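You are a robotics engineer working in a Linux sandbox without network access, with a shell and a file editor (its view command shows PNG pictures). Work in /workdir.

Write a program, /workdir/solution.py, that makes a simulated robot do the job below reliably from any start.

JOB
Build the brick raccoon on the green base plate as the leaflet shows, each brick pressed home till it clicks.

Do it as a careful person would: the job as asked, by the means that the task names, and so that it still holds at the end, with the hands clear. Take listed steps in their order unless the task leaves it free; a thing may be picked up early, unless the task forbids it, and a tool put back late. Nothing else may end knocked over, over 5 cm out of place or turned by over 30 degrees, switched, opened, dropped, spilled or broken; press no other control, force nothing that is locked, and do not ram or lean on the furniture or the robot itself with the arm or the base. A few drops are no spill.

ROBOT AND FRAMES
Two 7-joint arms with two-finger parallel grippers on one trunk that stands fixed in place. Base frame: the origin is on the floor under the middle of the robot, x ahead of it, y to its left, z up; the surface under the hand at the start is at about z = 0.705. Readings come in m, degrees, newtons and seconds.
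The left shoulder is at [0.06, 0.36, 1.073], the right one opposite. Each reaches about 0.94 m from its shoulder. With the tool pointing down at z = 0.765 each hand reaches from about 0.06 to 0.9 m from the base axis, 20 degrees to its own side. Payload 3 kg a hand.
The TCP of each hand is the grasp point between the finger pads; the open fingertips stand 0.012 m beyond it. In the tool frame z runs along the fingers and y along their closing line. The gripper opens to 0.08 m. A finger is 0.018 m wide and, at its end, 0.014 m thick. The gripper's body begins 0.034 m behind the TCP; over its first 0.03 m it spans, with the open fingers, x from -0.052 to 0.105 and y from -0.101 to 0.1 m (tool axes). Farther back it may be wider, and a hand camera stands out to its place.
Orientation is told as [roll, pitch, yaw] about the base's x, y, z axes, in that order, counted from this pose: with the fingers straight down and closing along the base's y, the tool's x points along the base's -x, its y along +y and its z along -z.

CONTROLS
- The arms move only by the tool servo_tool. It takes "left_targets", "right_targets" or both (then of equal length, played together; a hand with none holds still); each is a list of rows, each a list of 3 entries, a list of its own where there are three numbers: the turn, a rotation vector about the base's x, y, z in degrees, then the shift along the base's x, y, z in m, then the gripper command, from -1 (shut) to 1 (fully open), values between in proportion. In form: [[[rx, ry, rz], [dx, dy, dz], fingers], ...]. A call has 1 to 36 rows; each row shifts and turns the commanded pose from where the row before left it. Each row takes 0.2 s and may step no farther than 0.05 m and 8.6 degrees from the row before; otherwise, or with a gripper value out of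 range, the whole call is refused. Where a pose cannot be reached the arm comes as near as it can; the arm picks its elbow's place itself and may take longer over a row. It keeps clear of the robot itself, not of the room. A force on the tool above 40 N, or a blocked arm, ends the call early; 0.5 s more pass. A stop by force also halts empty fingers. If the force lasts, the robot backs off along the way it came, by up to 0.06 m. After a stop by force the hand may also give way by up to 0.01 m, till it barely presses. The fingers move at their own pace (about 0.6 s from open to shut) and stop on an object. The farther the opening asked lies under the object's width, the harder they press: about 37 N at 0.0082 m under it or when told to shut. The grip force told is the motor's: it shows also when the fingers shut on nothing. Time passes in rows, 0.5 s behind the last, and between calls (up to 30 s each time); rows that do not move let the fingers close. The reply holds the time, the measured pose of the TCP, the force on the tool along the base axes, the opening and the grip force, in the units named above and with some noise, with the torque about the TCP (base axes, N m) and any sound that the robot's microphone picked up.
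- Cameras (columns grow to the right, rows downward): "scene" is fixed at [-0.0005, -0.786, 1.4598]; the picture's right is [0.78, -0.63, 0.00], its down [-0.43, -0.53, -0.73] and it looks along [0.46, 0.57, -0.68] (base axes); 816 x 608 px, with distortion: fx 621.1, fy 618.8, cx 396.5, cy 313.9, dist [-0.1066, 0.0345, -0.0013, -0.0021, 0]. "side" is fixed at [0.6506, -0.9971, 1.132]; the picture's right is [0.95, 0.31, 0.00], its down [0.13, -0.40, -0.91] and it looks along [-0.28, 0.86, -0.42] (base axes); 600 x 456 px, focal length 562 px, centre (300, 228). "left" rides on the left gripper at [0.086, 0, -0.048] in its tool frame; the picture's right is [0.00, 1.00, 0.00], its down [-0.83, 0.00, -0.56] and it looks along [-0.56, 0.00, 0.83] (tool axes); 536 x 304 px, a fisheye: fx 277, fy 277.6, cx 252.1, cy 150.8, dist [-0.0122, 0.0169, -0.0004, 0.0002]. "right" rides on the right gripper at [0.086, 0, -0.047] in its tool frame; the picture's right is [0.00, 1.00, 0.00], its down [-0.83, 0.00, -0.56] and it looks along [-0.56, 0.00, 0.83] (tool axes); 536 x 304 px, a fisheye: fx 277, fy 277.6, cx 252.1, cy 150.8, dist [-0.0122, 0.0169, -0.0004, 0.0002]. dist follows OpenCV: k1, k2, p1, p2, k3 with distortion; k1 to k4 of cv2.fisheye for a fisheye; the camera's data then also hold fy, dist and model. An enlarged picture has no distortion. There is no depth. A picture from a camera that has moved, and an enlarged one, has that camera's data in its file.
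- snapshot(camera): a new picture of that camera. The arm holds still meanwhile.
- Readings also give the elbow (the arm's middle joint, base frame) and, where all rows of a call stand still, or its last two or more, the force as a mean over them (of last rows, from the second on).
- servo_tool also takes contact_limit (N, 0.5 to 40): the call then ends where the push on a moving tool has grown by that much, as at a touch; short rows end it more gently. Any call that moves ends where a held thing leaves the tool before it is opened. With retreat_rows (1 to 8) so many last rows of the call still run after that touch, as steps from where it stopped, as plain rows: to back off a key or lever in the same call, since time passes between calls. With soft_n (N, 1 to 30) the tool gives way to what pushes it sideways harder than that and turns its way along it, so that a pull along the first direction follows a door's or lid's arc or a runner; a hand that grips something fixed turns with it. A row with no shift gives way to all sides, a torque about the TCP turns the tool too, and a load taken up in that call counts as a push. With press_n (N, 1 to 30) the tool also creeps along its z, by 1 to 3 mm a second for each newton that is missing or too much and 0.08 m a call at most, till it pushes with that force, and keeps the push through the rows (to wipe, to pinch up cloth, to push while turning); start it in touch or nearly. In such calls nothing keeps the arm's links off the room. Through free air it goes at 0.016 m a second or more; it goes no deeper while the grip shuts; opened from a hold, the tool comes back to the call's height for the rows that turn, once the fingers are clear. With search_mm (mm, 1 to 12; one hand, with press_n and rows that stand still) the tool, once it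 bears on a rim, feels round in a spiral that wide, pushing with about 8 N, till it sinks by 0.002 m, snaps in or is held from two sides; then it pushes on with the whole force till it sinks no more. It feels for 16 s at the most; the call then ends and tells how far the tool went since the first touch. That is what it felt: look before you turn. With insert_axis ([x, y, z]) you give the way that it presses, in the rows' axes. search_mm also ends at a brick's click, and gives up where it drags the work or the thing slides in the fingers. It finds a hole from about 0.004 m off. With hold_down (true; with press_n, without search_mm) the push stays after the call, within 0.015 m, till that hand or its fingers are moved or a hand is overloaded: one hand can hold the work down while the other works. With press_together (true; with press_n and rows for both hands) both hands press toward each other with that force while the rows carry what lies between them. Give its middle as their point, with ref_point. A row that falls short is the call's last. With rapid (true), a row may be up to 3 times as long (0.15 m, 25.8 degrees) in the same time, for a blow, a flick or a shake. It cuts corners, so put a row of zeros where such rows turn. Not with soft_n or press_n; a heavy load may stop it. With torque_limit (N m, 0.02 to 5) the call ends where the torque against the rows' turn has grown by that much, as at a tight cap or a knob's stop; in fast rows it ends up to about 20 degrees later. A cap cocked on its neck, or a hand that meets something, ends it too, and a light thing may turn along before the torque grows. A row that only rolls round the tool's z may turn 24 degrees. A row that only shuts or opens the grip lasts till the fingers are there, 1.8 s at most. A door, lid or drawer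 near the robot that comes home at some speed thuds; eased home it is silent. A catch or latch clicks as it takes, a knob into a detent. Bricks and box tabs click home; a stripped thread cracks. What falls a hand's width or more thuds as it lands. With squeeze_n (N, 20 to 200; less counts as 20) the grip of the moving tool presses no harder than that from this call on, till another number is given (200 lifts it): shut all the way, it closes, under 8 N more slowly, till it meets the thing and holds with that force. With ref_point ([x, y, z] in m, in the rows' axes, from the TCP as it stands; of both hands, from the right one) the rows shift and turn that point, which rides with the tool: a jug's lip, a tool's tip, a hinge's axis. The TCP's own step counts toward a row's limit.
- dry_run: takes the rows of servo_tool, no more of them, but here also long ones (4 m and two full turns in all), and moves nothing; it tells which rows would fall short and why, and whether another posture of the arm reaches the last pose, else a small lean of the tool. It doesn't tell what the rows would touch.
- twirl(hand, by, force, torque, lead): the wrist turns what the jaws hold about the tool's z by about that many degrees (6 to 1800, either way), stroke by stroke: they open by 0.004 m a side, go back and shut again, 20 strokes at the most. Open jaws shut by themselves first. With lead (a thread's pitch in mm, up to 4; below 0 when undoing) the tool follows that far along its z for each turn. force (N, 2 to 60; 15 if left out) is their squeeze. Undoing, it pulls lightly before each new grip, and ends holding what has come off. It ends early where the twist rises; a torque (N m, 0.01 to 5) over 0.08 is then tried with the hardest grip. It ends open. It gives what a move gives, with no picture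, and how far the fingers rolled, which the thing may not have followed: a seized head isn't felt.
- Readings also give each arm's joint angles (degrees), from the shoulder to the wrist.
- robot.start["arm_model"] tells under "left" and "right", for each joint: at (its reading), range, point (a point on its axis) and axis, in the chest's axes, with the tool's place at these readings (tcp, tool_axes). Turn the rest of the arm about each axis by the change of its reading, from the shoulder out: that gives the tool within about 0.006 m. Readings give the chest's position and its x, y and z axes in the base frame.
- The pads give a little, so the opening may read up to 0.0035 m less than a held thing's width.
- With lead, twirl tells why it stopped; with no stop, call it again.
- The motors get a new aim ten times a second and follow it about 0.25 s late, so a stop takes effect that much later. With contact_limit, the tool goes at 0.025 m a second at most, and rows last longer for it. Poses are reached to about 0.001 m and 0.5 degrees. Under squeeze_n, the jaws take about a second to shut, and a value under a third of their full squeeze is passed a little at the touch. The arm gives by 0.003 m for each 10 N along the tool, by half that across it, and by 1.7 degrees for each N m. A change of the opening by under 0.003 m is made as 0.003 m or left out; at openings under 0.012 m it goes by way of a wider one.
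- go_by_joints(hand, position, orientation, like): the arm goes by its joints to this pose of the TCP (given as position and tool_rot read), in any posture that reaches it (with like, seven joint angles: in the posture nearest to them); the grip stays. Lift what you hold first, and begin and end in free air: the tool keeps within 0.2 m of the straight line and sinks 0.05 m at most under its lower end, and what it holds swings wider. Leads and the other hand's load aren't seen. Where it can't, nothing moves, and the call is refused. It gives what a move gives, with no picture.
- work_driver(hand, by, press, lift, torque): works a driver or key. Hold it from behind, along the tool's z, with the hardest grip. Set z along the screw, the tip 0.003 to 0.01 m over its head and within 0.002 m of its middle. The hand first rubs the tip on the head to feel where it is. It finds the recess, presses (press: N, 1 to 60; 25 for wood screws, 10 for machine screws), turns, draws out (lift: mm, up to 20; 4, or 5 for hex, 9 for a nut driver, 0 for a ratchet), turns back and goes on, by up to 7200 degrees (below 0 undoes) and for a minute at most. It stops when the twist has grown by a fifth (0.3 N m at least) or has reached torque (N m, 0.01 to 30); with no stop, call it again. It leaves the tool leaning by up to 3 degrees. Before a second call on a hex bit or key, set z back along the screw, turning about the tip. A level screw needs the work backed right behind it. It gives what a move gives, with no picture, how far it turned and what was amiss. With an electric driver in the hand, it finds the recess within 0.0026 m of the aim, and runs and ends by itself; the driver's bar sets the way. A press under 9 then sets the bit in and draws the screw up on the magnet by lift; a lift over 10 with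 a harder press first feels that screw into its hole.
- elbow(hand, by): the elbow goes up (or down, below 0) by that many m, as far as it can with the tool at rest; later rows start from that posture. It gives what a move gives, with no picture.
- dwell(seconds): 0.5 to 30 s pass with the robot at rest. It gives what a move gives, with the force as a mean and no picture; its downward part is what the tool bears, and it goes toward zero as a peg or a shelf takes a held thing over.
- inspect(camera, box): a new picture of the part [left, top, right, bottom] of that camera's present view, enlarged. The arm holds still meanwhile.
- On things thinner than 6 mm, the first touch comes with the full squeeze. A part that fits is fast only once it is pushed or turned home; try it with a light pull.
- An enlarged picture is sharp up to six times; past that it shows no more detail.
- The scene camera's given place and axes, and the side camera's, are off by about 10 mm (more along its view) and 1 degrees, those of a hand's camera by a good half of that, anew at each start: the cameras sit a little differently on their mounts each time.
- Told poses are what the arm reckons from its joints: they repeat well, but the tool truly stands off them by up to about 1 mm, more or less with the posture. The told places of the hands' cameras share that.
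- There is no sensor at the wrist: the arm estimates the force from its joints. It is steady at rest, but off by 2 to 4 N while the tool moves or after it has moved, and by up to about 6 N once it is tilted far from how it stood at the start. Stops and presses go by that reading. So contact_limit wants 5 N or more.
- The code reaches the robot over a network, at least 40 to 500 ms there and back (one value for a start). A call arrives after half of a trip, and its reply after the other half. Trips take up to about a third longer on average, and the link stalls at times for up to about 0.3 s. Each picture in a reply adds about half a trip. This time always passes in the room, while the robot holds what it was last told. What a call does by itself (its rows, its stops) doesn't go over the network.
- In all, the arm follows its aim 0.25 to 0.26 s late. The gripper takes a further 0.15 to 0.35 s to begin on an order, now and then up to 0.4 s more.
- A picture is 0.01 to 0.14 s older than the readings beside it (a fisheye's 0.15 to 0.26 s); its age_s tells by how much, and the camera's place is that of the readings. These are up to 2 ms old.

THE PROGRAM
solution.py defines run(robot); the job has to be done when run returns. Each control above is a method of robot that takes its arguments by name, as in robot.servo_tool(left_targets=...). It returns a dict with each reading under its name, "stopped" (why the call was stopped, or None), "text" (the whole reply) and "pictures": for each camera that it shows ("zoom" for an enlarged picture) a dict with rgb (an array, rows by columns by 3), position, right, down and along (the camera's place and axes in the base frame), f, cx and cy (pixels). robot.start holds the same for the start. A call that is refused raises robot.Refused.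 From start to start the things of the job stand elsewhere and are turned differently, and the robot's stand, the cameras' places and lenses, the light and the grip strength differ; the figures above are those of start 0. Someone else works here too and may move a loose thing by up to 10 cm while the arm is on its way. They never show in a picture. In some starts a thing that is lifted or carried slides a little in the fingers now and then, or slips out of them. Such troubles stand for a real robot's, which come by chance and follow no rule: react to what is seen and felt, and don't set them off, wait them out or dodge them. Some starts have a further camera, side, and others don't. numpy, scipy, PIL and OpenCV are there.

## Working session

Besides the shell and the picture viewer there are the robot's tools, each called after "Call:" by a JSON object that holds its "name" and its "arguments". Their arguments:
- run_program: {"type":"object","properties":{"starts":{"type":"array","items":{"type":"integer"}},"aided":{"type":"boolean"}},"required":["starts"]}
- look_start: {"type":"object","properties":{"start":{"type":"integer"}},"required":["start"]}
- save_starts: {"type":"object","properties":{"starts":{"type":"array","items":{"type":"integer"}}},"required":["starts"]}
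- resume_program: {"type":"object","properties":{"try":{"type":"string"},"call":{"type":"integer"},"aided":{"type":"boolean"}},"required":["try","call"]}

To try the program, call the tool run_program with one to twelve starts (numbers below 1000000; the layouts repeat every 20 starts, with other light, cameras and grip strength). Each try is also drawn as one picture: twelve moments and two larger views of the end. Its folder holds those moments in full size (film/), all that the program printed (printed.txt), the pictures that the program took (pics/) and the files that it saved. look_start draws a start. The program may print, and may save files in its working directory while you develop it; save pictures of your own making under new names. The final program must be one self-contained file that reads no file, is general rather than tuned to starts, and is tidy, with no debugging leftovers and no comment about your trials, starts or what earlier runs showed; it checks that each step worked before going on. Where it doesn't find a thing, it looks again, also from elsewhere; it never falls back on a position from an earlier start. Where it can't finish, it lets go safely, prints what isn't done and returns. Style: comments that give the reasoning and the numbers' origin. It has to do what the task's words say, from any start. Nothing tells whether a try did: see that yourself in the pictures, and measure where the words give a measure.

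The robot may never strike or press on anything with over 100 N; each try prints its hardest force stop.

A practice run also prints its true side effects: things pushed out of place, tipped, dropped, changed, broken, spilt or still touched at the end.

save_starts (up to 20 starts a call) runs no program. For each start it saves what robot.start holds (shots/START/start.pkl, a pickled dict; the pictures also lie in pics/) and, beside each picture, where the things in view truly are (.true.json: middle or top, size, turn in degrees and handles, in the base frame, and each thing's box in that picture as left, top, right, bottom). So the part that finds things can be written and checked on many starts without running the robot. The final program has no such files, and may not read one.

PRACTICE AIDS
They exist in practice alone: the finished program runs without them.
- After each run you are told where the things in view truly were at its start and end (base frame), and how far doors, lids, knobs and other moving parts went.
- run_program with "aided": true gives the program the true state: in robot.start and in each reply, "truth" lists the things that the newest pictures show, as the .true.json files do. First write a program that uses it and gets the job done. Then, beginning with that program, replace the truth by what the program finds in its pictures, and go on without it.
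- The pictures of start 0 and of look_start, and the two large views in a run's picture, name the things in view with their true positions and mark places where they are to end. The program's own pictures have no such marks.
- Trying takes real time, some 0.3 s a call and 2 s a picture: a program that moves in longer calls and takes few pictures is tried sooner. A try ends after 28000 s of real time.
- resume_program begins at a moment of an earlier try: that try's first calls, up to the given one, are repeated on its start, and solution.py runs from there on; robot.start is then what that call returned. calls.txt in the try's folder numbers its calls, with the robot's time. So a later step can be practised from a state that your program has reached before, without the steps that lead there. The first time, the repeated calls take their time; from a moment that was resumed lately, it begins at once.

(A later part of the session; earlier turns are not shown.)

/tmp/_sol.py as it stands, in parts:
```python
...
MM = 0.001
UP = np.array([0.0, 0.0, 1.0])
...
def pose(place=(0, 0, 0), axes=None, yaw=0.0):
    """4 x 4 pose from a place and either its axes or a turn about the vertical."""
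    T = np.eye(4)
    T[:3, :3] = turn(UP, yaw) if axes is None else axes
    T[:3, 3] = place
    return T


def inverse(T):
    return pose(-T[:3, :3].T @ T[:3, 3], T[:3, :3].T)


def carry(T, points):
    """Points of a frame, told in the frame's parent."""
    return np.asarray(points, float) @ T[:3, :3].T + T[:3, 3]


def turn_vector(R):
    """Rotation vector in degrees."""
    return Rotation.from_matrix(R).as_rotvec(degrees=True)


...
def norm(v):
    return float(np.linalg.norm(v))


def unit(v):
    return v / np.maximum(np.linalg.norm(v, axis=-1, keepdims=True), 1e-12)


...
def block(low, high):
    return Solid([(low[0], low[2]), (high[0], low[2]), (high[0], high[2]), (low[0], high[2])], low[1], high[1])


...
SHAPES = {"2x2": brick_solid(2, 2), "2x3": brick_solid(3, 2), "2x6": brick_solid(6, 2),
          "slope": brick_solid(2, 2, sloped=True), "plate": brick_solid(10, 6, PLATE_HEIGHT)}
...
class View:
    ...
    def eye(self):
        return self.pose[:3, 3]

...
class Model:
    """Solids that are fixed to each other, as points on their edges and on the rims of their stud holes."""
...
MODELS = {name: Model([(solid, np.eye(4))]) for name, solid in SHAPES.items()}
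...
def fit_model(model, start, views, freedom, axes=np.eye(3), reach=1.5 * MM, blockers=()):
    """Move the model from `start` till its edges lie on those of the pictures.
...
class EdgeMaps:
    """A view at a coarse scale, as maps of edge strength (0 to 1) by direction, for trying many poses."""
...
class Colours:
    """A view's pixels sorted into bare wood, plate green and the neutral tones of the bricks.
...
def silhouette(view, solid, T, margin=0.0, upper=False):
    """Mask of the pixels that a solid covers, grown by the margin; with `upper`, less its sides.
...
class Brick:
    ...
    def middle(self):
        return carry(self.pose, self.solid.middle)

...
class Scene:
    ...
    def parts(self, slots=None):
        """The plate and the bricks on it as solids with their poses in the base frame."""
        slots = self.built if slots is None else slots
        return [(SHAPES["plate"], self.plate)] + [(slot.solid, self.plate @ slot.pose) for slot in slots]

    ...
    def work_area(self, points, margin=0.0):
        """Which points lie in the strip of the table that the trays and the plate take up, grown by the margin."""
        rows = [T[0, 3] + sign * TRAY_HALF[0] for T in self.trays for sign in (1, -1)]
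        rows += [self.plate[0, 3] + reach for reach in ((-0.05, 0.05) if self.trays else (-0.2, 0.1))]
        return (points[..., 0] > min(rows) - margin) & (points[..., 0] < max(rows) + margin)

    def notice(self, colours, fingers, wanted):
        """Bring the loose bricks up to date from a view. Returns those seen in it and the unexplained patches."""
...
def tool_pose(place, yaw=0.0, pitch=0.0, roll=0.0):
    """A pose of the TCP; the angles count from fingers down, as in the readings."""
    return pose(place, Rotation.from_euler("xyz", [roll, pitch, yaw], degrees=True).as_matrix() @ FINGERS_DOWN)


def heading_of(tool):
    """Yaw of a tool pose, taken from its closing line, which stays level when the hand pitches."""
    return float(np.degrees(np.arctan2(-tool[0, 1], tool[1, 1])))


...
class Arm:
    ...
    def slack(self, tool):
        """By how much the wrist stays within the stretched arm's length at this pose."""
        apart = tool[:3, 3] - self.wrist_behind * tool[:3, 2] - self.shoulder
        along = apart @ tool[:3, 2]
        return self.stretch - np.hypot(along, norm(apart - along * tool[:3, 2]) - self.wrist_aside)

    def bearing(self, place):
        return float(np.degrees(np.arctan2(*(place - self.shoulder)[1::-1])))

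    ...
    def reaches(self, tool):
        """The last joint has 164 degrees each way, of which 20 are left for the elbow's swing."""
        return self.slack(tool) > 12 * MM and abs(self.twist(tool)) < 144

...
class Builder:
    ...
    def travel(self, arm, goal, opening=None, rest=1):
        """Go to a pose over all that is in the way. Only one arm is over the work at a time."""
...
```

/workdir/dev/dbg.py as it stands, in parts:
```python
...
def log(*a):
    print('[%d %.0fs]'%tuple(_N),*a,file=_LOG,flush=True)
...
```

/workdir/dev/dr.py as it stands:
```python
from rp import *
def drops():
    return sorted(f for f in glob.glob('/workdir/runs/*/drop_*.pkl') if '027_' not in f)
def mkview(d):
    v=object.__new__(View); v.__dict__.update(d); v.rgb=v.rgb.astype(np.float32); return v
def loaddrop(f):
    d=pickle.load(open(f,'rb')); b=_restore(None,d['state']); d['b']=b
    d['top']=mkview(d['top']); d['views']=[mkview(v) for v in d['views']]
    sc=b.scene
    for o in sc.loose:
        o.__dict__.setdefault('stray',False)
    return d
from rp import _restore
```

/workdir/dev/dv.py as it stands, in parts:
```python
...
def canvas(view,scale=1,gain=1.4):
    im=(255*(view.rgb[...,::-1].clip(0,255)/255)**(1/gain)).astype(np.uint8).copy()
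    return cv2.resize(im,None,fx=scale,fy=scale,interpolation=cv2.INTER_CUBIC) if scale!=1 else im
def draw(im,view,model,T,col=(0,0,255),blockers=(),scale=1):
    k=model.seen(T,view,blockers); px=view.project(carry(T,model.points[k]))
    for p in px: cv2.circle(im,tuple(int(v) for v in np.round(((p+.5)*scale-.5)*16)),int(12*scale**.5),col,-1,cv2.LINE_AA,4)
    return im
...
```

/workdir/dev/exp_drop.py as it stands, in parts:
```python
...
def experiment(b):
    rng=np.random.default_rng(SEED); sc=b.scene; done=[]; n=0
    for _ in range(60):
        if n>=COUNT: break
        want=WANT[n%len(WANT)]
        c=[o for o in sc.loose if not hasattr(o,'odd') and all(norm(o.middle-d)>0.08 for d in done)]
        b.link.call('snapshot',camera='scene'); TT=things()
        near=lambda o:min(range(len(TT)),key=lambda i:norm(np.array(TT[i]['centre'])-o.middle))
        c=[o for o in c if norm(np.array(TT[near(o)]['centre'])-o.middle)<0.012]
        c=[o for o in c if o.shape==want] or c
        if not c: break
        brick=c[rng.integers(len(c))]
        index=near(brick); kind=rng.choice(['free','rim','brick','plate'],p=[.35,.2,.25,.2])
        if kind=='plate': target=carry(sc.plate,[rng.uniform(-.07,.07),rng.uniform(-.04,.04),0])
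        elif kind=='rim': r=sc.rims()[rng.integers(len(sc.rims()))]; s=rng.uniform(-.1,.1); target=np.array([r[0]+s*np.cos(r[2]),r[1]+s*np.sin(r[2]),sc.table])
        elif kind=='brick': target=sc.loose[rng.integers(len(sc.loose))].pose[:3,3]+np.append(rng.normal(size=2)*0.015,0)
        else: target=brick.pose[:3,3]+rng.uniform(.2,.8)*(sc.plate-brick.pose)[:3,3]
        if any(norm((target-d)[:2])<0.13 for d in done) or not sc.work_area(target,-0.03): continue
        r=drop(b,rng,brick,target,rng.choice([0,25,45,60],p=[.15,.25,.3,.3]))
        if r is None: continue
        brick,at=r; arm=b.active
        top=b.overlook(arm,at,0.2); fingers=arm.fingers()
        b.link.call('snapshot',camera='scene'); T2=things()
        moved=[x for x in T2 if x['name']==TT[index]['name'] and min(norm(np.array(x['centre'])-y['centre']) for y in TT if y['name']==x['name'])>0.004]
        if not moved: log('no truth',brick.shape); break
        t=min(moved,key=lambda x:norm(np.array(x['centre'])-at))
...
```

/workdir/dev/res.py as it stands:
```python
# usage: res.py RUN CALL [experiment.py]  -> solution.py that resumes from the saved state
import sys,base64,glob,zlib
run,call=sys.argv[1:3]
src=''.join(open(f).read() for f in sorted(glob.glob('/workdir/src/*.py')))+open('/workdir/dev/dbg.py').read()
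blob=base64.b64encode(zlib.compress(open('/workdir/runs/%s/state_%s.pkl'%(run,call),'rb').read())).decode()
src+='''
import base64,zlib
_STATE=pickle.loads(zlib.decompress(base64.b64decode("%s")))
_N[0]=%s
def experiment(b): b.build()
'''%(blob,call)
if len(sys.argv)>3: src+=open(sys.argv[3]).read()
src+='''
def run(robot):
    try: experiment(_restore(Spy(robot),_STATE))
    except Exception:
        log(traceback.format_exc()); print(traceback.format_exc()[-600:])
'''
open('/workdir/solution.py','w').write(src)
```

View /workdir/view/a.png

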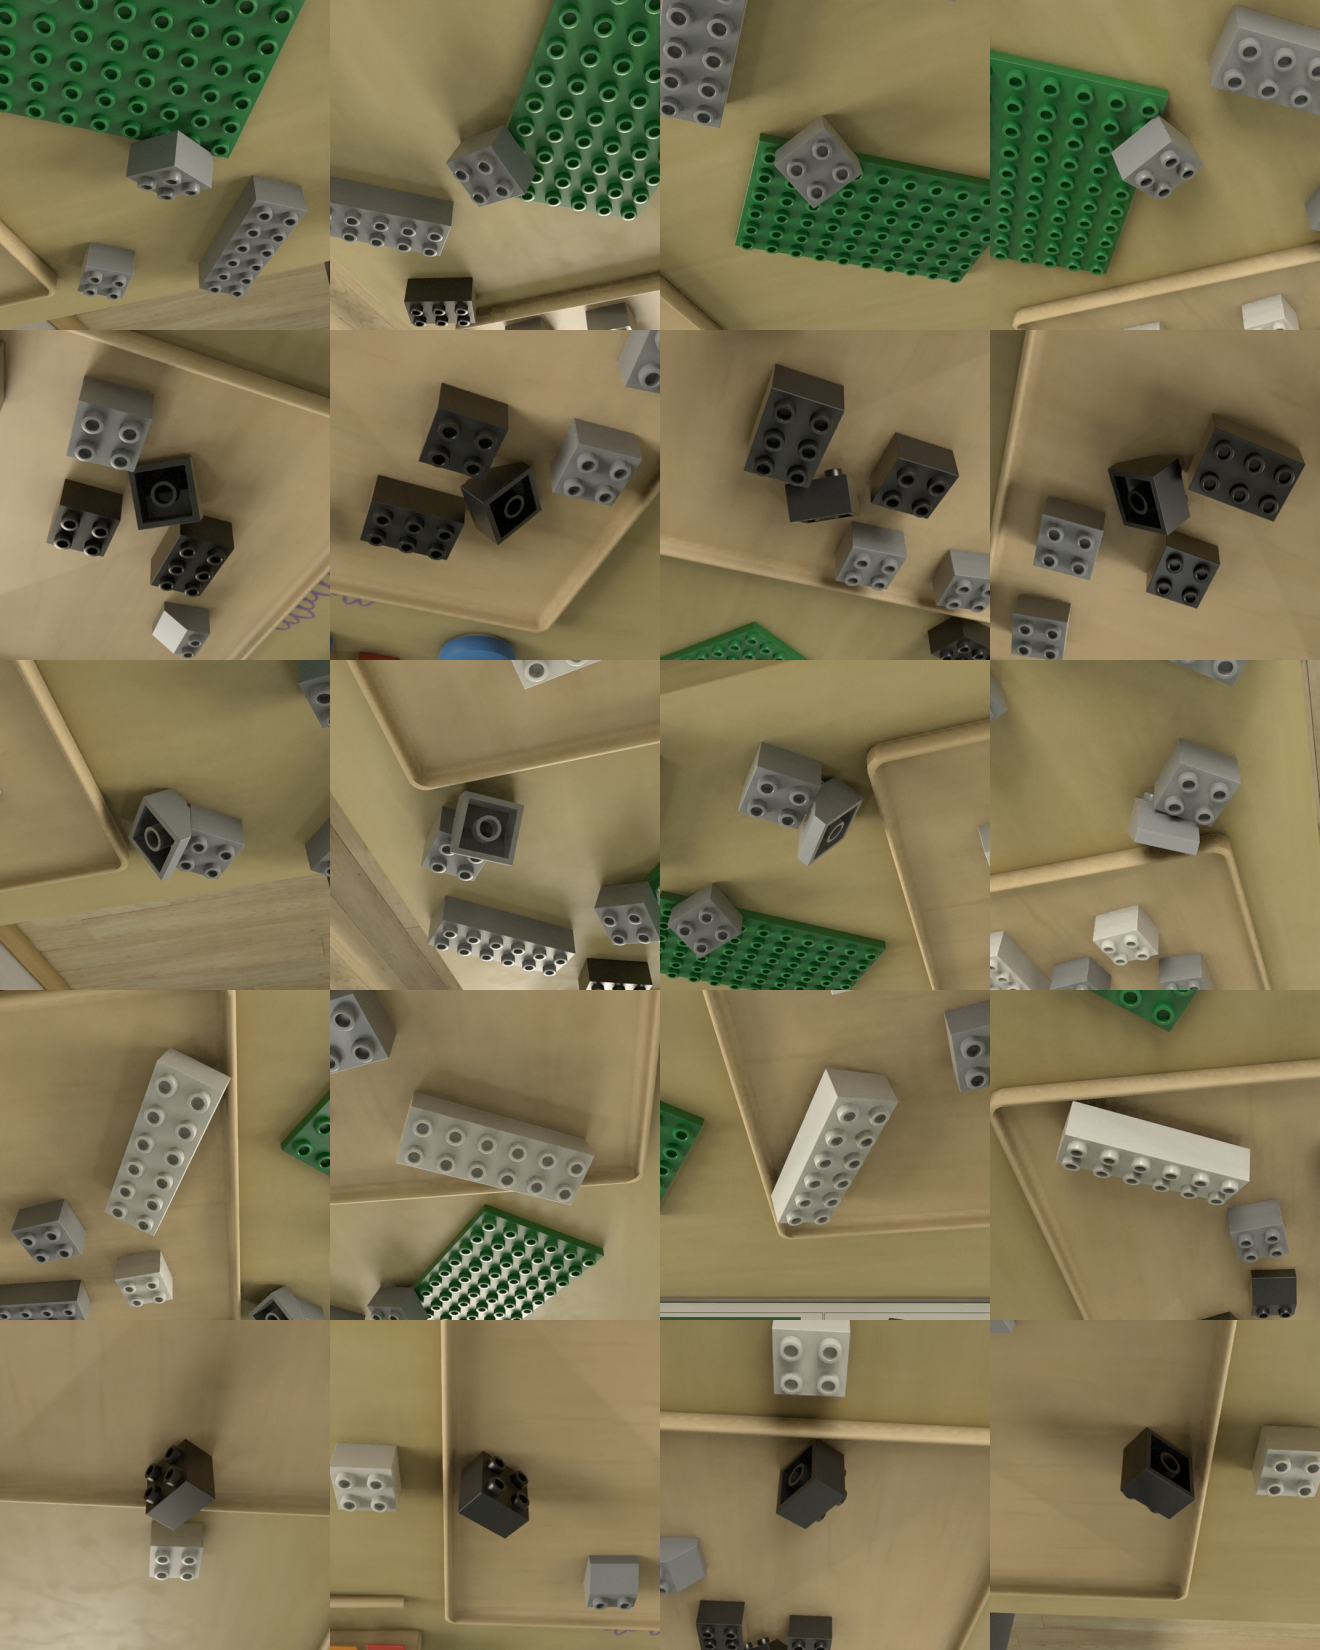

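```bash
cd /workdir && sed -i 's/for _ in range(60):/for _ in range(300):/; s/p=\[.35,.2,.25,.2\]/p=KINDS/; s/<0.13 for d in done/<0.11 for d in done/' dev/exp_drop.py && (cat dev/exp_drop.py; echo "SEED=2; COUNT=6; WANT=['2x2','slope','2x6']; KINDS=[.15,.15,.2,.5]") > /tmp/x.py; python dev/res.py 028_start121 174 /tmp/x.py
```

```text
(no output)
```

Call:
{"name": "resume_program", "arguments": {"try": "028_start121", "call": 174, "aided": true}}

```text
start 121: the program ran to its end; ended at 578 s after 136 calls; force stops 0; side effects: none; picture: runs/033_start121/film.png
truly, at the start (base frame, m): green base plate middle [0.648, 0.028, 0.71], turned -74.0 degrees; black two-by-three brick middle [0.64, -0.253, 0.722], turned -91.0 degrees; black two-by-three brick middle [0.5, -0.054, 0.717], turned 29.0 degrees; grey two-by-two brick middle [0.579, 0.271, 0.722], turned 87.0 degrees; grey two-by-six brick middle [0.487, -0.248, 0.722], turned -90.0 degrees; black two-by-two brick middle [0.632, 0.474, 0.717], turned -161.0 degrees; grey two-by-two brick middle [0.655, 0.396, 0.722], turned 97.0 degrees; white two-by-two brick middle [0.649, -0.406, 0.722], turned -102.0 degrees; grey two-by-two brick middle [0.431, -0.167, 0.717], turned -85.0 degrees; grey two-by-two brick middle [0.585, -0.167, 0.722], turned 164.0 degrees; grey two-by-two sloped brick middle [0.566, 0.41, 0.722], turned -148.0 degrees; white two-by-two brick middle [0.577, 0.21, 0.722], turned 89.0 degrees; grey two-by-two sloped brick middle [0.625, -0.102, 0.717], turned -10.0 degrees; black two-by-two sloped brick middle [0.573, -0.309, 0.722], turned 94.0 degrees; white two-by-six brick middle [0.642, 0.241, 0.722], turned -89.0 degrees; black two-by-two brick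 middle [0.464, -0.516, 0.717], turned -119.0 degrees
truly, at the end (base frame, m): green base plate middle [0.65, 0.026, 0.71], turned -73.0 degrees; black two-by-three brick middle [0.653, 0.044, 0.723], turned -163.0 degrees; black two-by-three brick middle [0.672, -0.018, 0.723], turned 17.0 degrees; grey two-by-two brick middle [0.581, 0.237, 0.726], turned -161.0 degrees; grey two-by-six brick middle [0.502, -0.072, 0.721], turned 172.0 degrees; black two-by-two brick middle [0.632, 0.087, 0.742], turned -163.0 degrees; grey two-by-two brick middle [0.586, 0.492, 0.717], turned 82.0 degrees; white two-by-two brick middle [0.628, -0.17, 0.722], turned 51.0 degrees; grey two-by-two brick middle [0.431, -0.167, 0.717], turned -85.0 degrees; grey two-by-two brick middle [0.585, -0.167, 0.722], turned 165.0 degrees; grey two-by-two sloped brick middle [0.549, 0.003, 0.717], turned 3.0 degrees; white two-by-two brick middle [0.655, 0.011, 0.762], turned -73.0 degrees; grey two-by-two sloped brick middle [0.512, -0.014, 0.711], turned -54.0 degrees; black two-by-two sloped brick middle [0.573, -0.309, 0.722], turned 94.0 degrees; white two-by-six brick middle [0.642, 0.241, 0.722], turned -89.0 degrees; black two-by-two brick middle [0.464, -0.516, 0.717], turned -119.0 degrees
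```

```bash
cd /workdir && grep -E "DROP|no truth|Error|stopped" runs/033_*/log.txt | cut -c1-260; ls runs/028_start120/*.pkl runs/028_start135/*.pkl | sed 's/.*start//' | tr '\n' ' '; (cat dev/exp_drop.py; echo "SEED=3; COUNT=8; WANT=['2x3','2x6','2x2','2x3','slope','2x6']; KINDS=[.35,.2,.25,.2]") > /tmp/x.py; python dev/res.py 028_start124 36 /tmp/x.py
```

```text
[186 327s] DROP 0 rim grey 2x2 rolled 0.012 {'centre': [0.586, 0.492, 0.717], 'size': [0.032, 0.032, 0.023], 'yaw': 82.0, 'tilt': 0, 'foot_top_z': [0.705, 0.728]}
[207 374s] DROP 1 plate grey slope rolled 0.066 {'centre': [0.548, -0.002, 0.717], 'size': [0.032, 0.032, 0.023], 'yaw': 3.0, 'tilt': 0, 'foot_top_z': [0.705, 0.728]}
[231 422s] DROP 2 plate grey 2x6 rolled 0.052 {'centre': [0.502, -0.072, 0.721], 'size': [0.096, 0.032, 0.023], 'yaw': 172.0, 'tilt': 90, 'foot_top_z': [0.705, 0.737]}
[255 470s] DROP 3 brick grey 2x2 rolled 0.021 {'centre': [0.581, 0.237, 0.726], 'size': [0.032, 0.032, 0.023], 'yaw': -161.0, 'tilt': 90, 'foot_top_z': [0.71, 0.742]}
[279 518s] DROP 4 plate grey slope rolled 0.013 {'centre': [0.512, -0.014, 0.711], 'size': [0.032, 0.032, 0.023], 'yaw': -54.0, 'tilt': 140, 'foot_top_z': [0.692, 0.731]}
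[300 554s] DROP 5 rim white 2x2 rolled 0.064 {'centre': [0.628, -0.17, 0.722], 'size': [0.032, 0.032, 0.023], 'yaw': 51.0, 'tilt': 180, 'foot_top_z': [0.71, 0.733]}
120/state_113.pkl 120/state_149.pkl 120/state_169.pkl 120/state_190.pkl 120/state_226.pkl 120/state_263.pkl 120/state_286.pkl 120/state_308.pkl 120/state_337.pkl 120/state_369.pkl 120/state_37.pkl 120/state_393.pkl 120/state_415.pkl 120/state_437.pkl 120/state_459.pkl 120/state_486.pkl 120/state_506.pkl 120/state_56.pkl 120/state_74.pkl 120/state_91.pkl 135/state_113.pkl 135/state_133.pkl 135/state_152.pkl 135/state_171.pkl 135/state_196.pkl 135/state_215.pkl 135/state_237.pkl 135/state_270.pkl 135/state_290.pkl 135/state_322.pkl 135/state_343.pkl 135/state_367.pkl 135/state_37.pkl 135/state_389.pkl 135/state_406.pkl 135/state_424.pkl 135/state_451.pkl 135/state_474.pkl 135/state_56.pkl 135/state_85.pkl 
```

Call:
{"name": "resume_program", "arguments": {"try": "028_start124", "call": 36, "aided": true}}

```text
start 124: the program ran to its end; ended at 534 s after 226 calls; force stops 0; side effects: none; picture: runs/034_start124/film.png
truly, at the start (base frame, m): green base plate middle [0.664, -0.032, 0.71], turned -90.0 degrees; black two-by-three brick middle [0.69, -0.253, 0.722], turned -91.0 degrees; black two-by-three brick middle [0.562, -0.356, 0.722], turned -55.0 degrees; grey two-by-two brick middle [0.643, 0.257, 0.722], turned 87.0 degrees; grey two-by-six brick middle [0.561, -0.213, 0.722], turned 89.0 degrees; black two-by-two brick middle [0.498, 0.471, 0.717], turned -79.0 degrees; grey two-by-two brick middle [0.713, 0.488, 0.717], turned 9.0 degrees; white two-by-two brick middle [0.489, -0.452, 0.717], turned 32.0 degrees; grey two-by-two brick middle [0.685, -0.178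, 0.722], turned 106.0 degrees; grey two-by-two brick middle [0.714, -0.399, 0.722], turned 54.0 degrees; grey two-by-two sloped brick middle [0.482, 0.229, 0.717], turned 24.0 degrees; white two-by-two brick middle [0.552, -0.065, 0.717], turned 67.0 degrees; grey two-by-two sloped brick middle [0.639, -0.51, 0.717], turned -28.0 degrees; black two-by-two sloped brick middle [0.621, -0.32, 0.722], turned -99.0 degrees; white two-by-six brick middle [0.706, 0.227, 0.722], turned -89.0 degrees; black two-by-two brick middle [0.692, -0.324, 0.722], turned 90.0 degrees
truly, at the end (base frame, m): green base plate middle [0.664, -0.032, 0.71], turned -90.0 degrees; black two-by-three brick middle [0.692, -0.093, 0.727], turned -144.0 degrees; black two-by-three brick middle [0.736, -0.354, 0.722], turned -139.0 degrees; grey two-by-two brick middle [0.643, 0.257, 0.722], turned 87.0 degrees; grey two-by-six brick middle [0.561, -0.213, 0.722], turned 89.0 degrees; black two-by-two brick middle [0.595, 0.198, 0.726], turned -9.0 degrees; grey two-by-two brick middle [0.732, 0.482, 0.717], turned 29.0 degrees; white two-by-two brick middle [0.489, -0.452, 0.717], turned 32.0 degrees; grey two-by-two brick middle [0.685, -0.178, 0.722], turned 106.0 degrees; grey two-by-two brick middle [0.714, -0.399, 0.722], turned 54.0 degrees; grey two-by-two sloped brick middle [0.61, 0.325, 0.726], turned -96.0 degrees; white two-by-two brick middle [0.591, -0.241, 0.726], turned -92.0 degrees; grey two-by-two sloped brick middle [0.677, -0.387, 0.722], turned 81.0 degrees; black two-by-two sloped brick middle [0.621, -0.32, 0.722], turned -99.0 degrees; white two-by-six brick middle [0.685, 0.065, 0.719], turned 4.0 degrees; black two-by-two brick middle [0.692, -0.32, 0.722], turned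 92.0 degrees
```

```bash
cd /workdir && grep -E "DROP|no truth|Error|stopped" runs/034_*/log.txt | cut -c1-260
```

```text
[49 105s] DROP 0 free black 2x3 rolled 0.022 {'centre': [0.692, -0.093, 0.727], 'size': [0.048, 0.032, 0.023], 'yaw': -144.0, 'tilt': 0, 'foot_top_z': [0.716, 0.739]}
[71 160s] DROP 1 free white 2x6 rolled 0.049 {'centre': [0.685, 0.065, 0.719], 'size': [0.096, 0.032, 0.023], 'yaw': 4.0, 'tilt': 165, 'foot_top_z': [0.704, 0.735]}
[96 223s] DROP 2 brick white 2x2 rolled 0.043 {'centre': [0.591, -0.241, 0.726], 'size': [0.032, 0.032, 0.023], 'yaw': -92.0, 'tilt': 90, 'foot_top_z': [0.71, 0.742]}
[117 271s] DROP 3 brick black 2x3 rolled 0.033 {'centre': [0.736, -0.354, 0.722], 'size': [0.048, 0.032, 0.023], 'yaw': -139.0, 'tilt': 180, 'foot_top_z': [0.71, 0.733]}
[140 326s] DROP 4 brick grey slope rolled 0.021 {'centre': [0.61, 0.325, 0.726], 'size': [0.032, 0.032, 0.023], 'yaw': -96.0, 'tilt': 90, 'foot_top_z': [0.71, 0.742]}
[183 390s] DROP 5 free black 2x2 rolled 0.007 {'centre': [0.595, 0.198, 0.726], 'size': [0.032, 0.032, 0.023], 'yaw': -9.0, 'tilt': 90, 'foot_top_z': [0.71, 0.742]}
[212 442s] DROP 6 brick grey 2x2 rolled 0.006 {'centre': [0.732, 0.482, 0.717], 'size': [0.032, 0.032, 0.023], 'yaw': 29.0, 'tilt': 0, 'foot_top_z': [0.705, 0.728]}
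[251 504s] DROP 7 rim grey slope rolled 0.054 {'centre': [0.677, -0.387, 0.722], 'size': [0.032, 0.032, 0.023], 'yaw': 81.0, 'tilt': 0, 'foot_top_z': [0.71, 0.733]}
```

```bash
cd /workdir && cat > src/28_strays.py <<'EOF'


class AllRound:
    """Views of one place from several sides, for finding a fallen brick there, whichever way up it lies."""

    CUBE_TURNS = Rotation.create_group("O")
    # The search, stage by stage: how far off an edge still counts (pixels of 0.7 mm), how many poses go on, and
    # how often each of them is shaken.
    STAGES = ((6, 3000, 8), (6, 600, 25), (3, 150, 50), (1, 40, 80))

    def __init__(self, sights, point, known):
        self.sights, self.point, self.known = sights, point, known
        self.layers = []
        for colours in sights:
            edges = EdgeMaps(colours.view, point)
            view = edges.view
            green, neutral = (cv2.resize(mask.astype(np.float32), view.rgb.shape[:2], interpolation=cv2.INTER_AREA)
                              for mask in (colours.green, colours.neutral))
            # Where a known brick shows, the fallen one may be before or behind it: that speaks for neither.
            taken = np.zeros(green.shape, bool)
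            for solid, T in known:
                taken |= silhouette(view, solid, T, 1.5 * MM) & (solid is not SHAPES["plate"])
            maps = edges.maps * ~taken * (cv2.blur(green, (5, 5)) < 0.9)
            spread = {}
            for reach in range(1, 7):
                spread[reach] = np.maximum(maps, 0.35 * taken).astype(np.float32)
                maps = np.array([0.15 * m + 0.85 * cv2.dilate(m, np.ones((3, 3))) for m in maps])
            self.layers.append((view, spread, cv2.GaussianBlur(np.where(taken, 0.5, neutral).astype(np.float32), (0, 0), 2)))

    @staticmethod
    def pixels(view, q):
        side = len(view.rgb)
        return [(q[..., k] / q[..., 2] * np.float32(view.f) + np.float32(view.centre[k] + 0.5)).astype(np.int32).clip(0, side - 1)
                for k in (1, 0)]

    def rate(self, model, turns, middles, reach):
        """How well edges and colours bear out the model, for each of its turns about and places of its middle."""
        solid, total = model.parts[0][0], 0.0
        use = model.stud < (0 if reach > 1 else np.inf)
        points = np.vstack([model.points[use] - solid.middle, 0.75 * (solid.corners - solid.middle), [(0, 0, 0)]])
        count = use.sum()
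        for view, spread, body in self.layers:
            axes = (turns.as_matrix().transpose(0, 2, 1) @ view.pose[:3, :3]).astype(np.float32)
            centres = ((middles - view.eye) @ view.pose[:3, :3]).astype(np.float32)
            q = points.astype(np.float32) @ axes + centres[:, None]
            rows, columns = self.pixels(view, q)
            along = model.tangents[use].astype(np.float32) @ axes
            along = along[..., :2] - q[:, :count, :2] * (along[..., 2:] / q[:, :count, 2:])
            bins = np.round(np.arctan2(along[..., 0], -along[..., 1]) * EdgeMaps.BINS / (2 * np.pi)).astype(int) % EdgeMaps.BINS
            sight = -(axes @ unit(centres)[..., None])[..., 0]
            facing = np.maximum(sight @ model.face_a[use].T, sight @ model.face_b[use].T) > np.where(model.stud[use] < 0, 0.12, 0.3)
            strength = spread[reach][bins + EdgeMaps.BINS * (model.stud[use] >= 0), rows[:, :count], columns[:, :count]]
            total += (strength * facing).sum(1) / facing.sum(1) + 0.5 * body[rows[:, count:], columns[:, count:]].mean(1)
        return total / len(self.layers)

    def places(self, random, floor):
        """Random places for a brick's middle: off the floor, outside the known things, and brick-coloured."""
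        places = self.point + random.uniform(-0.07, 0.07, (300000, 3))
        places = places[places[:, 2] > floor + 7 * MM]
        colour = sum(body[tuple(self.pixels(view, (places - view.eye) @ view.pose[:3, :3]))] for view, _, body in self.layers)
        places = places[np.argsort(-colour)[:15000]]
        for solid, T in self.known:
            places = places[(carry(inverse(T), places) @ solid.normals.T - solid.offsets).max(1) > 6 * MM]
        return places[:2000]

    def find(self, shape, floor):
        """The best fit of the shape, from random poses that are shaken at random and keep what rates better."""
        solid, random = SHAPES[shape], np.random.default_rng(0)
        sparse = Model([(solid, np.eye(4))], 8 * MM, 6)
        middles = self.places(random, floor).repeat(10, 0)
        turns = Rotation.from_quat(random.normal(size=(len(middles), 4)))
        for reach, count, shakes in self.STAGES:
            ratings = self.rate(sparse, turns, middles, reach)
            best = np.argsort(-ratings)[:count]
            ratings, turns, middles = ratings[best], turns[best], middles[best]
            for _ in range(shakes):
                steps = random.normal(size=(2, len(best), 3)) * random.uniform(0.2, 1, (2, len(best), 1)) * (reach + 1) * 0.6 * MM
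                # Now and then a pose is laid on another face, as the outline may fit that way too.
                flips = self.CUBE_TURNS[random.integers(24, size=len(best))].as_rotvec() * (random.random((len(best), 1)) < 0.2)
                tried = Rotation.from_rotvec(steps[0] / solid.high[0]) * turns * Rotation.from_rotvec(flips), middles + steps[1]
                rated = self.rate(sparse, *tried, reach)
                better = (rated > ratings)[:, None]
                turns = Rotation.from_quat(np.where(better, tried[0].as_quat(), turns.as_quat()))
                middles, ratings = np.where(better, tried[1], middles), np.maximum(rated, ratings)
        self.debug = ratings, turns, middles
        T = pose(middles[ratings.argmax()], turns[int(ratings.argmax())].as_matrix()) @ pose(-solid.middle)
        return self.judge(shape, T)

    def judge(self, shape, T):
        views = [colours.view for colours in self.sights]
        T = fit_model(MODELS[shape], T, views, [2 * MM] * 3 + [5] * 3, reach=2 * MM, blockers=self.known).pose
        # The arm's poses err by up to 1 mm, differently for each view; so each view is judged with that leeway.
        fits = [fit_model(MODELS[shape], T, [view], [0.7 * MM] * 3 + [0.5] * 3, blockers=self.known) for view in views]
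        return T, float(np.concatenate([fit.support for fit in fits] + [[0.0]]).mean())
EOF
cat > dev/t_stray.py <<'EOF'
from dr import *
import sys
rows=[]; sel=[int(a) for a in sys.argv[1:]]
for n,f in enumerate(drops()):
    if sel and n not in sel: continue
    d=loaddrop(f); sc=d['b'].scene; t=d['truth']; c=np.array(t['centre'])
    known=sc.parts()+[(o.solid,o.pose) for o in sc.loose if not hasattr(o,'odd')]
    known=[k for k in known if norm(k[1][:3,3]-c)<0.25]
    t0=time.process_time(); A=AllRound([Colours(v) for v in d['views']],c+[0.02,-0.02,0],known); t1=time.process_time()
    T,q=A.find(d['shape'],sc.table); t2=time.process_time()
    mid=carry(T,[0,0,0.0117]); r,tu,mi=A.debug
    print(n,d['colour'],d['shape'],'q %.2f'%q,'err',((mid-c)*1000).round(1),'tilt %.0f vs %d'%(np.degrees(np.arccos(T[2,2])),t['tilt']),'rating %.2f'%r.max(),'near best',(r>r.max()-0.04).sum(),'cpu %.1f %.1f'%(t1-t0,t2-t1),flush=True)
    rows.append(np.hstack([cv2.resize(draw(canvas(v),v,MODELS[d['shape']],T,blockers=known)[90:-90,90:-90],(200,200),interpolation=cv2.INTER_AREA) for v in d['views']]))
if len(rows)%2: rows.append(rows[0]*0)
cv2.imwrite('/workdir/view/a.png',np.vstack([np.hstack(rows[i:i+2]) for i in range(0,len(rows),2)]))
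EOF
cd dev && python t_stray.py
```

```text
0 grey 2x2 q 0.83 err [-0.3  1.1  0.2] tilt 22 vs 22 rating 1.35 near best 12 cpu 1.1 2.3
1 black slope q 0.78 err [ 1.1  0.3 -0.7] tilt 140 vs 140 rating 1.17 near best 23 cpu 1.1 2.2
2 grey slope q 0.72 err [0.2 0.5 0.1] tilt 128 vs 128 rating 1.08 near best 9 cpu 0.9 2.2
3 white 2x6 q 0.87 err [-0.3  0.2 -0. ] tilt 18 vs 17 rating 1.40 near best 13 cpu 0.9 4.0
4 black 2x2 q 0.76 err [ 0.7 -0.7 -1.1] tilt 90 vs 90 rating 1.33 near best 34 cpu 0.7 2.0
5 grey 2x2 q 0.78 err [ 0.5  0.6 -0.4] tilt 0 vs 0 rating 1.34 near best 23 cpu 0.9 1.9
6 grey slope q 0.77 err [ 0.4  0.9 -0.2] tilt 1 vs 0 rating 1.32 near best 18 cpu 0.9 2.2
7 grey 2x6 q 0.86 err [ 0.3 -0.1  0.9] tilt 90 vs 90 rating 1.32 near best 23 cpu 0.8 4.6
8 grey 2x2 q 0.79 err [ 0.   0.7 -0. ] tilt 90 vs 90 rating 1.22 near best 30 cpu 1.0 2.2
9 grey slope q 0.76 err [-0.2  0.   1.1] tilt 140 vs 140 rating 1.32 near best 3 cpu 1.0 2.5
10 white 2x2 q 0.88 err [-0.2  0.3  0.6] tilt 179 vs 180 rating 1.28 near best 33 cpu 0.9 2.1
11 black 2x3 q 0.80 err [ 0.4 -0.4  0.4] tilt 0 vs 0 rating 1.25 near best 8 cpu 0.9 2.4
12 white 2x6 q 0.85 err [-0.6  0.3  0.8] tilt 164 vs 165 rating 1.42 near best 23 cpu 0.9 3.9
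13 white 2x2 q 0.82 err [ 0.2 -1.2  0.2] tilt 89 vs 90 rating 0.99 near best 27 cpu 0.9 1.8
14 black 2x3 q 0.76 err [ 0.  -1.  -0.6] tilt 180 vs 180 rating 1.15 near best 30 cpu 0.8 2.4
15 grey slope q 0.65 err [-0.8 -0.   0. ] tilt 90 vs 90 rating 1.06 near best 23 cpu 0.9 2.0
16 black 2x2 q 0.75 err [-0.2  0.3 -0.1] tilt 90 vs 90 rating 1.34 near best 28 cpu 0.9 2.0
17 grey 2x2 q 0.72 err [-0.2  0.5 -0.4] tilt 1 vs 0 rating 1.35 near best 22 cpu 0.9 1.9
18 grey slope q 0.33 err [63.  37.7  6. ] tilt 134 vs 0 rating 1.09 near best 17 cpu 0.8 2.0
```

View /workdir/view/a.png

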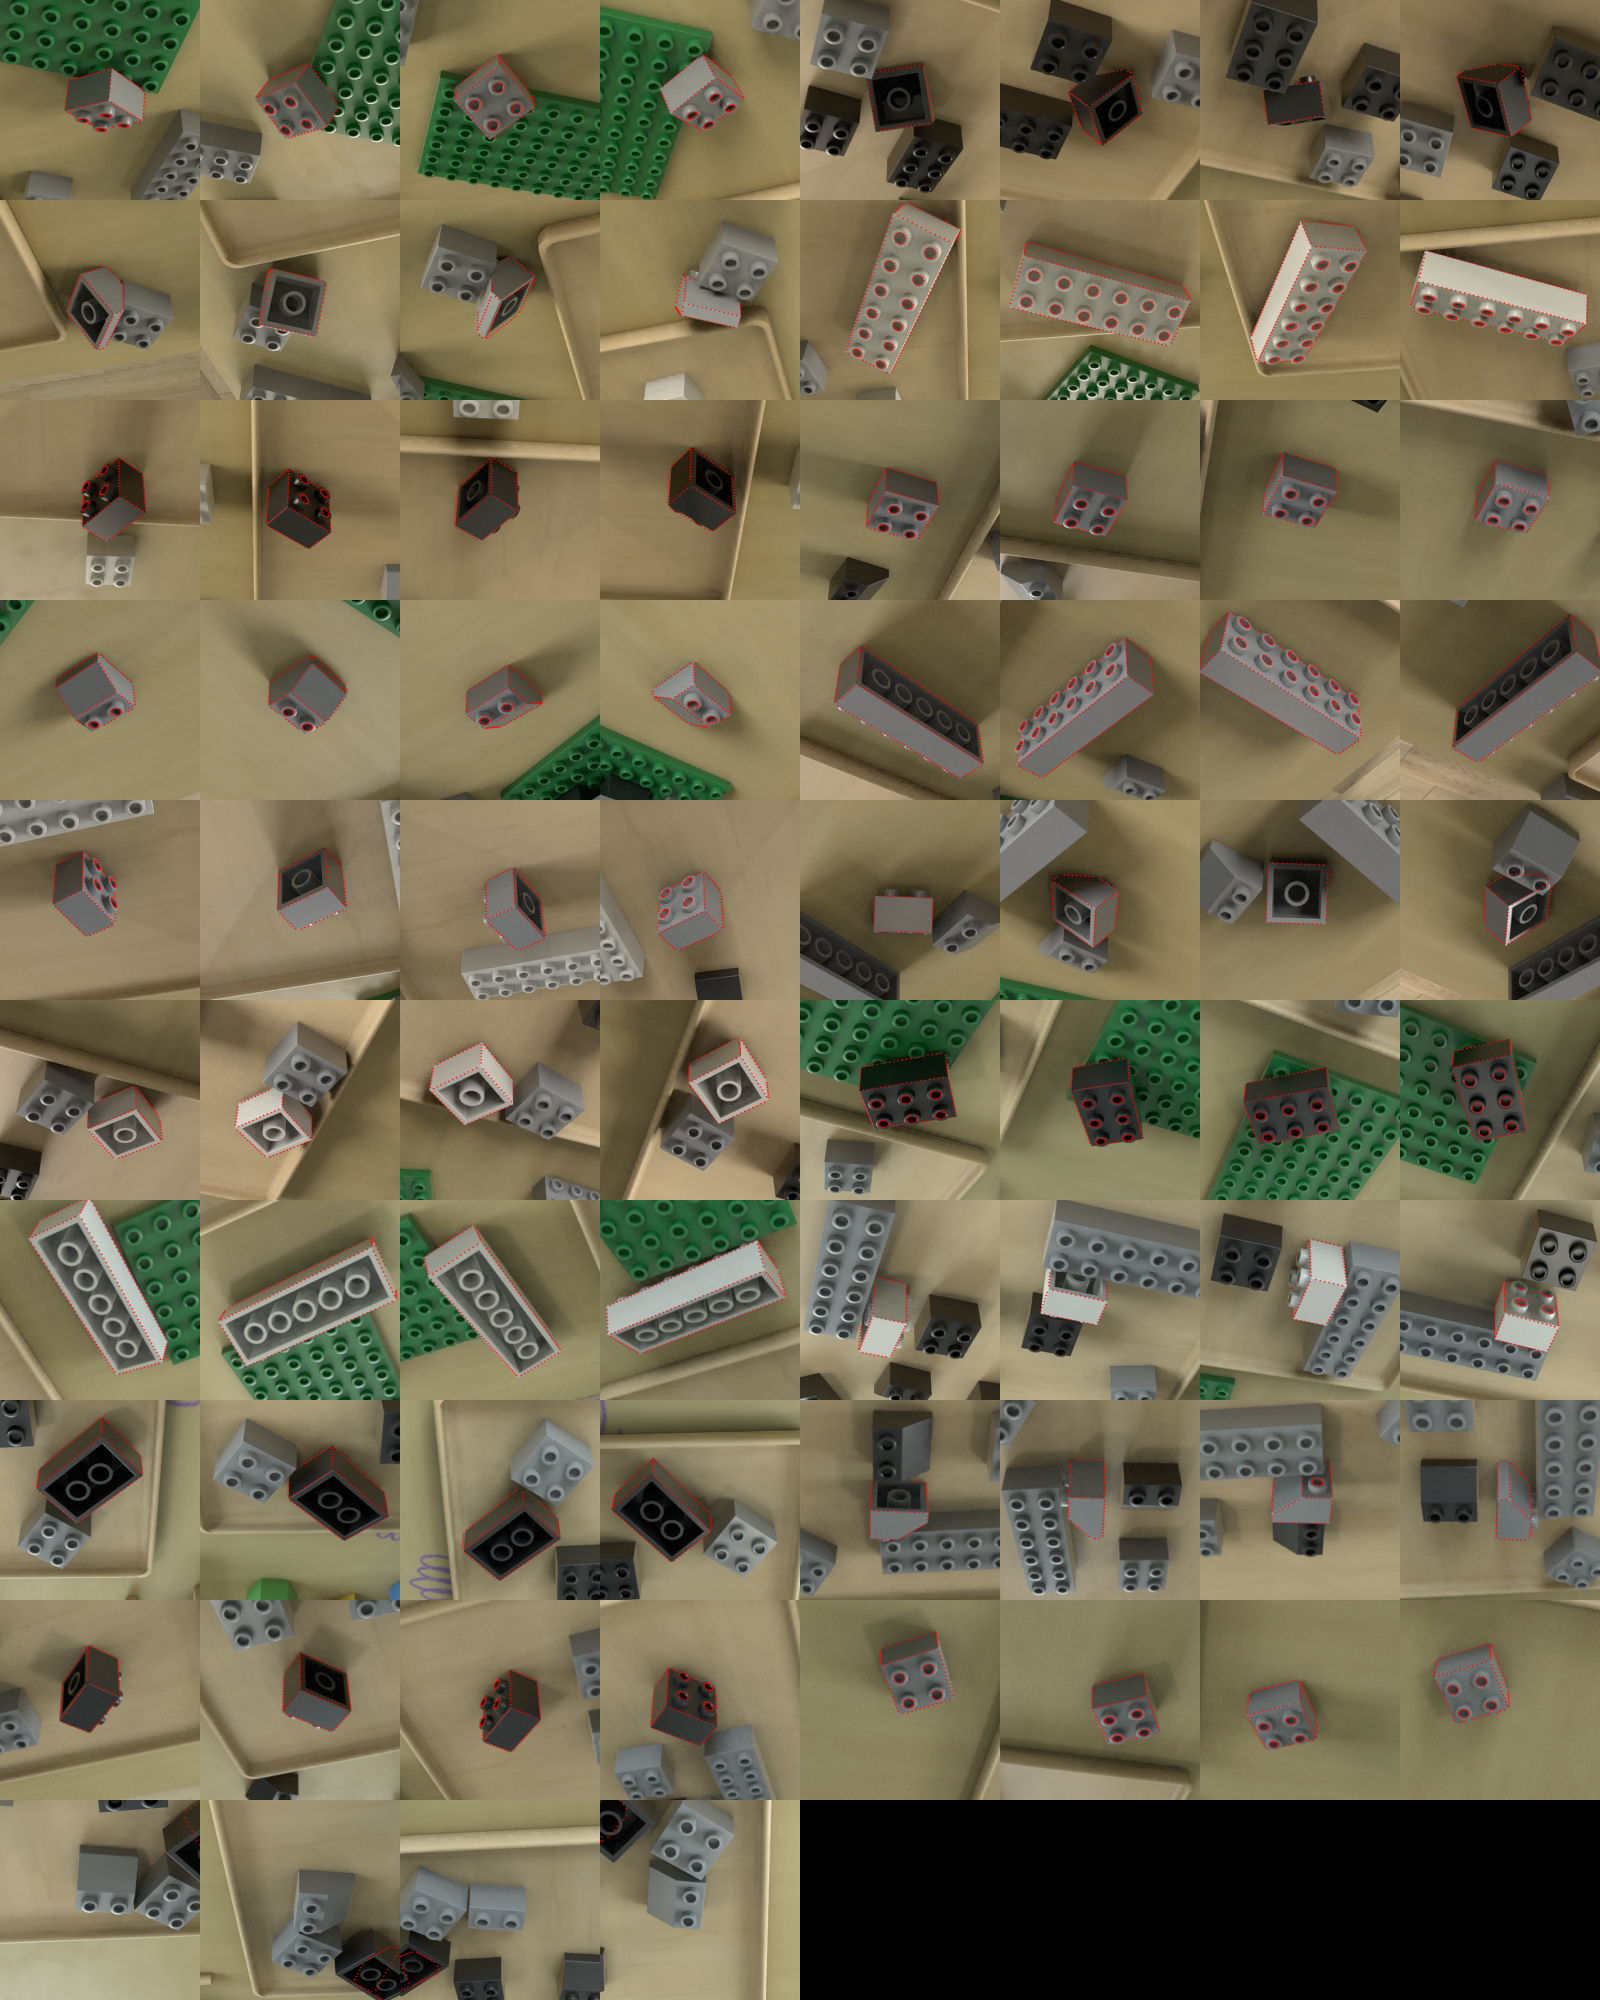

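```bash
cd /workdir/dev && cat > t_top.py <<'EOF'
from dr import *
for n,f in enumerate(drops()):
    d=loaddrop(f); sc=d['b'].scene; t=d['truth']; c=np.array(t['centre'])
    odd=[o.middle for o in sc.loose if hasattr(o,'odd')]
    sc.loose=[o for o in sc.loose if not hasattr(o,'odd')]
    fingers=[(block(a,b),T) for a,b,T in d['fingers']]
    t0=time.process_time()
    seen,patches=sc.notice(Colours(d['top']),fingers,lambda p:sc.work_area(p,0.07))
    near=[(o.colour,o.shape,round(o.quality,2)) for o in seen if norm(o.middle-c)<0.03]
    print(n,d['colour'],d['shape'],t['tilt'],'seen as',near,'patches',[int(norm((p-c)[:2])*1000) for p in sorted(patches,key=lambda p:norm((p-d['at'])[:2]))],'at %.0f'%(1000*norm((c-d['at'])[:2])),'cpu %.0f'%(time.process_time()-t0),flush=True)
EOF
python t_top.py
```

```text
0 grey 2x2 22 seen as [('grey', '2x2', 0.69)] patches [190, 191, 203] at 17 cpu 7
1 black slope 140 seen as [] patches [3, 176, 237, 246] at 53 cpu 11
2 grey slope 128 seen as [('grey', '2x2', 0.77)] patches [102, 308, 80] at 138 cpu 10
3 white 2x6 17 seen as [('white', '2x6', 0.62)] patches [176, 163, 198, 202, 158, 252] at 36 cpu 15
4 black 2x2 90 seen as [] patches [2, 176, 195] at 55 cpu 6
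5 grey 2x2 0 seen as [('grey', '2x2', 0.83)] patches [] at 12 cpu 3
6 grey slope 0 seen as [('grey', 'slope', 0.84)] patches [160, 225, 292] at 66 cpu 5
7 grey 2x6 90 seen as [] patches [9, 40, 22, 41, 105] at 52 cpu 11
8 grey 2x2 90 seen as [] patches [6] at 21 cpu 4
9 grey slope 140 seen as [] patches [3, 59, 64, 64, 75, 78] at 13 cpu 13
10 white 2x2 180 seen as [('grey', '2x2', 0.55)] patches [127, 197, 151, 178, 155, 202] at 64 cpu 13
11 black 2x3 0 seen as [] patches [146, 164, 157, 176, 202, 256] at 22 cpu 14
12 white 2x6 165 seen as [(None, 'slope', 0.68)] patches [176, 185, 173, 155, 195, 170, 169, 147, 209, 166, 203, 218, 224, 173, 227, 178, 245, 183, 263, 288] at 49 cpu 33
13 white 2x2 90 seen as [] patches [10, 12, 204] at 43 cpu 9
14 black 2x3 180 seen as [] patches [8, 16, 175, 186, 205, 180, 203] at 33 cpu 15
15 grey slope 90 seen as [] patches [4, 219, 221, 222, 227, 229, 229, 235, 242, 256, 261, 264] at 21 cpu 20
16 black 2x2 90 seen as [] patches [5, 118, 140, 164, 175, 180, 196, 215] at 7 cpu 16
17 grey 2x2 0 seen as [('grey', '2x2', 0.69)] patches [149, 189, 180, 193, 210, 214, 216, 234] at 6 cpu 10
18 grey slope 0 seen as [('grey', 'slope', 0.73)] patches [55, 82, 199, 141, 159, 169] at 54 cpu 13
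```

```bash
cd /workdir && cat > /tmp/x.py <<'EOF'
def experiment(b):
    arm=b.arms[0]; sc=b.scene
    log('behind',arm.wrist_behind,'aside',arm.wrist_aside,arm.shoulder,arm.stretch)
    for place in ((0.45,0.0),(0.45,0.3),(0.6,0.1),(0.6,0.4),(0.7,0.25)):
        p=np.array([*place,sc.table+0.025])
        for twist in (-120,-80,-40,0,40,80,120):
            up=tool_pose(p+0.2*UP,arm.bearing(p)-45*arm.sign+twist)
            if not arm.reaches(up): continue
            b.travel(arm,up); out=[]
            for pitch in (-55,-35,35,55):
                tool=tool_pose(p,heading_of(up),pitch); mid=pose(0.1*UP)@tool
                rows=[];a=arm.aim
                for T in (mid,tool):
                    rows.append([turn_vector(T[:3,:3]@a[:3,:3].T).tolist(),(T-a)[:3,3].tolist(),1]); a=T
                r=b.link.call('dry_run',left_targets=rows)
                out.append('%d(out %.1f,slack %.0f):%s'%(pitch,tool[:3,2]@unit((p-arm.shoulder)*[1,1,0]),arm.slack(tool)*1000,r['text'][:150].replace('\n',' ')))
            print(place,twist,*out,sep='\n   ',file=_VLOG,flush=True)
EOF
python dev/res.py 028_start124 36 /tmp/x.py
```

```text
(no output)
```

Call:
{"name": "resume_program", "arguments": {"try": "028_start124", "call": 36}}

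```text
start 124: the program ran to its end; ended at 255 s after 178 calls; force stops 0; side effects: none; picture: runs/035_start124/film.png
truly, at the start (base frame, m): green base plate middle [0.664, -0.032, 0.71], turned -90.0 degrees; black two-by-three brick middle [0.69, -0.253, 0.722], turned -91.0 degrees; black two-by-three brick middle [0.562, -0.356, 0.722], turned -55.0 degrees; grey two-by-two brick middle [0.643, 0.257, 0.722], turned 87.0 degrees; grey two-by-six brick middle [0.561, -0.213, 0.722], turned 89.0 degrees; black two-by-two brick middle [0.498, 0.471, 0.717], turned -79.0 degrees; grey two-by-two brick middle [0.713, 0.488, 0.717], turned 9.0 degrees; white two-by-two brick middle [0.489, -0.452, 0.717], turned 32.0 degrees; grey two-by-two brick middle [0.685, -0.178, 0.722], turned 106.0 degrees; grey two-by-two brick middle [0.714, -0.399, 0.722], turned 54.0 degrees; grey two-by-two sloped brick middle [0.482, 0.229, 0.717], turned 24.0 degrees; white two-by-two brick middle [0.552, -0.065, 0.717], turned 67.0 degrees; grey two-by-two sloped brick middle [0.639, -0.51, 0.717], turned -28.0 degrees; black two-by-two sloped brick middle [0.621, -0.32, 0.722], turned -99.0 degrees; white two-by-six brick middle [0.706, 0.227, 0.722], turned -89.0 degrees; black two-by-two brick middle [0.692, -0.324, 0.722], turned 90.0 degrees
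truly, at the end (base frame, m): green base plate middle [0.664, -0.032, 0.71], turned -90.0 degrees; black two-by-three brick middle [0.69, -0.253, 0.722], turned -91.0 degrees; black two-by-three brick middle [0.562, -0.356, 0.722], turned -55.0 degrees; grey two-by-two brick middle [0.643, 0.257, 0.722], turned 87.0 degrees; grey two-by-six brick middle [0.561, -0.213, 0.722], turned 89.0 degrees; black two-by-two brick middle [0.498, 0.471, 0.717], turned -79.0 degrees; grey two-by-two brick middle [0.713, 0.488, 0.717], turned 9.0 degrees; white two-by-two brick middle [0.489, -0.452, 0.717], turned 32.0 degrees; grey two-by-two brick middle [0.685, -0.178, 0.722], turned 106.0 degrees; grey two-by-two brick middle [0.714, -0.399, 0.722], turned 54.0 degrees; grey two-by-two sloped brick middle [0.482, 0.229, 0.717], turned 24.0 degrees; white two-by-two brick middle [0.552, -0.065, 0.717], turned 67.0 degrees; grey two-by-two sloped brick middle [0.639, -0.51, 0.717], turned -28.0 degrees; black two-by-two sloped brick middle [0.621, -0.32, 0.722], turned -99.0 degrees; white two-by-six brick middle [0.706, 0.227, 0.722], turned -89.0 degrees; black two-by-two brick middle [0.692, -0.324, 0.722], turned 90.0 degrees
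```

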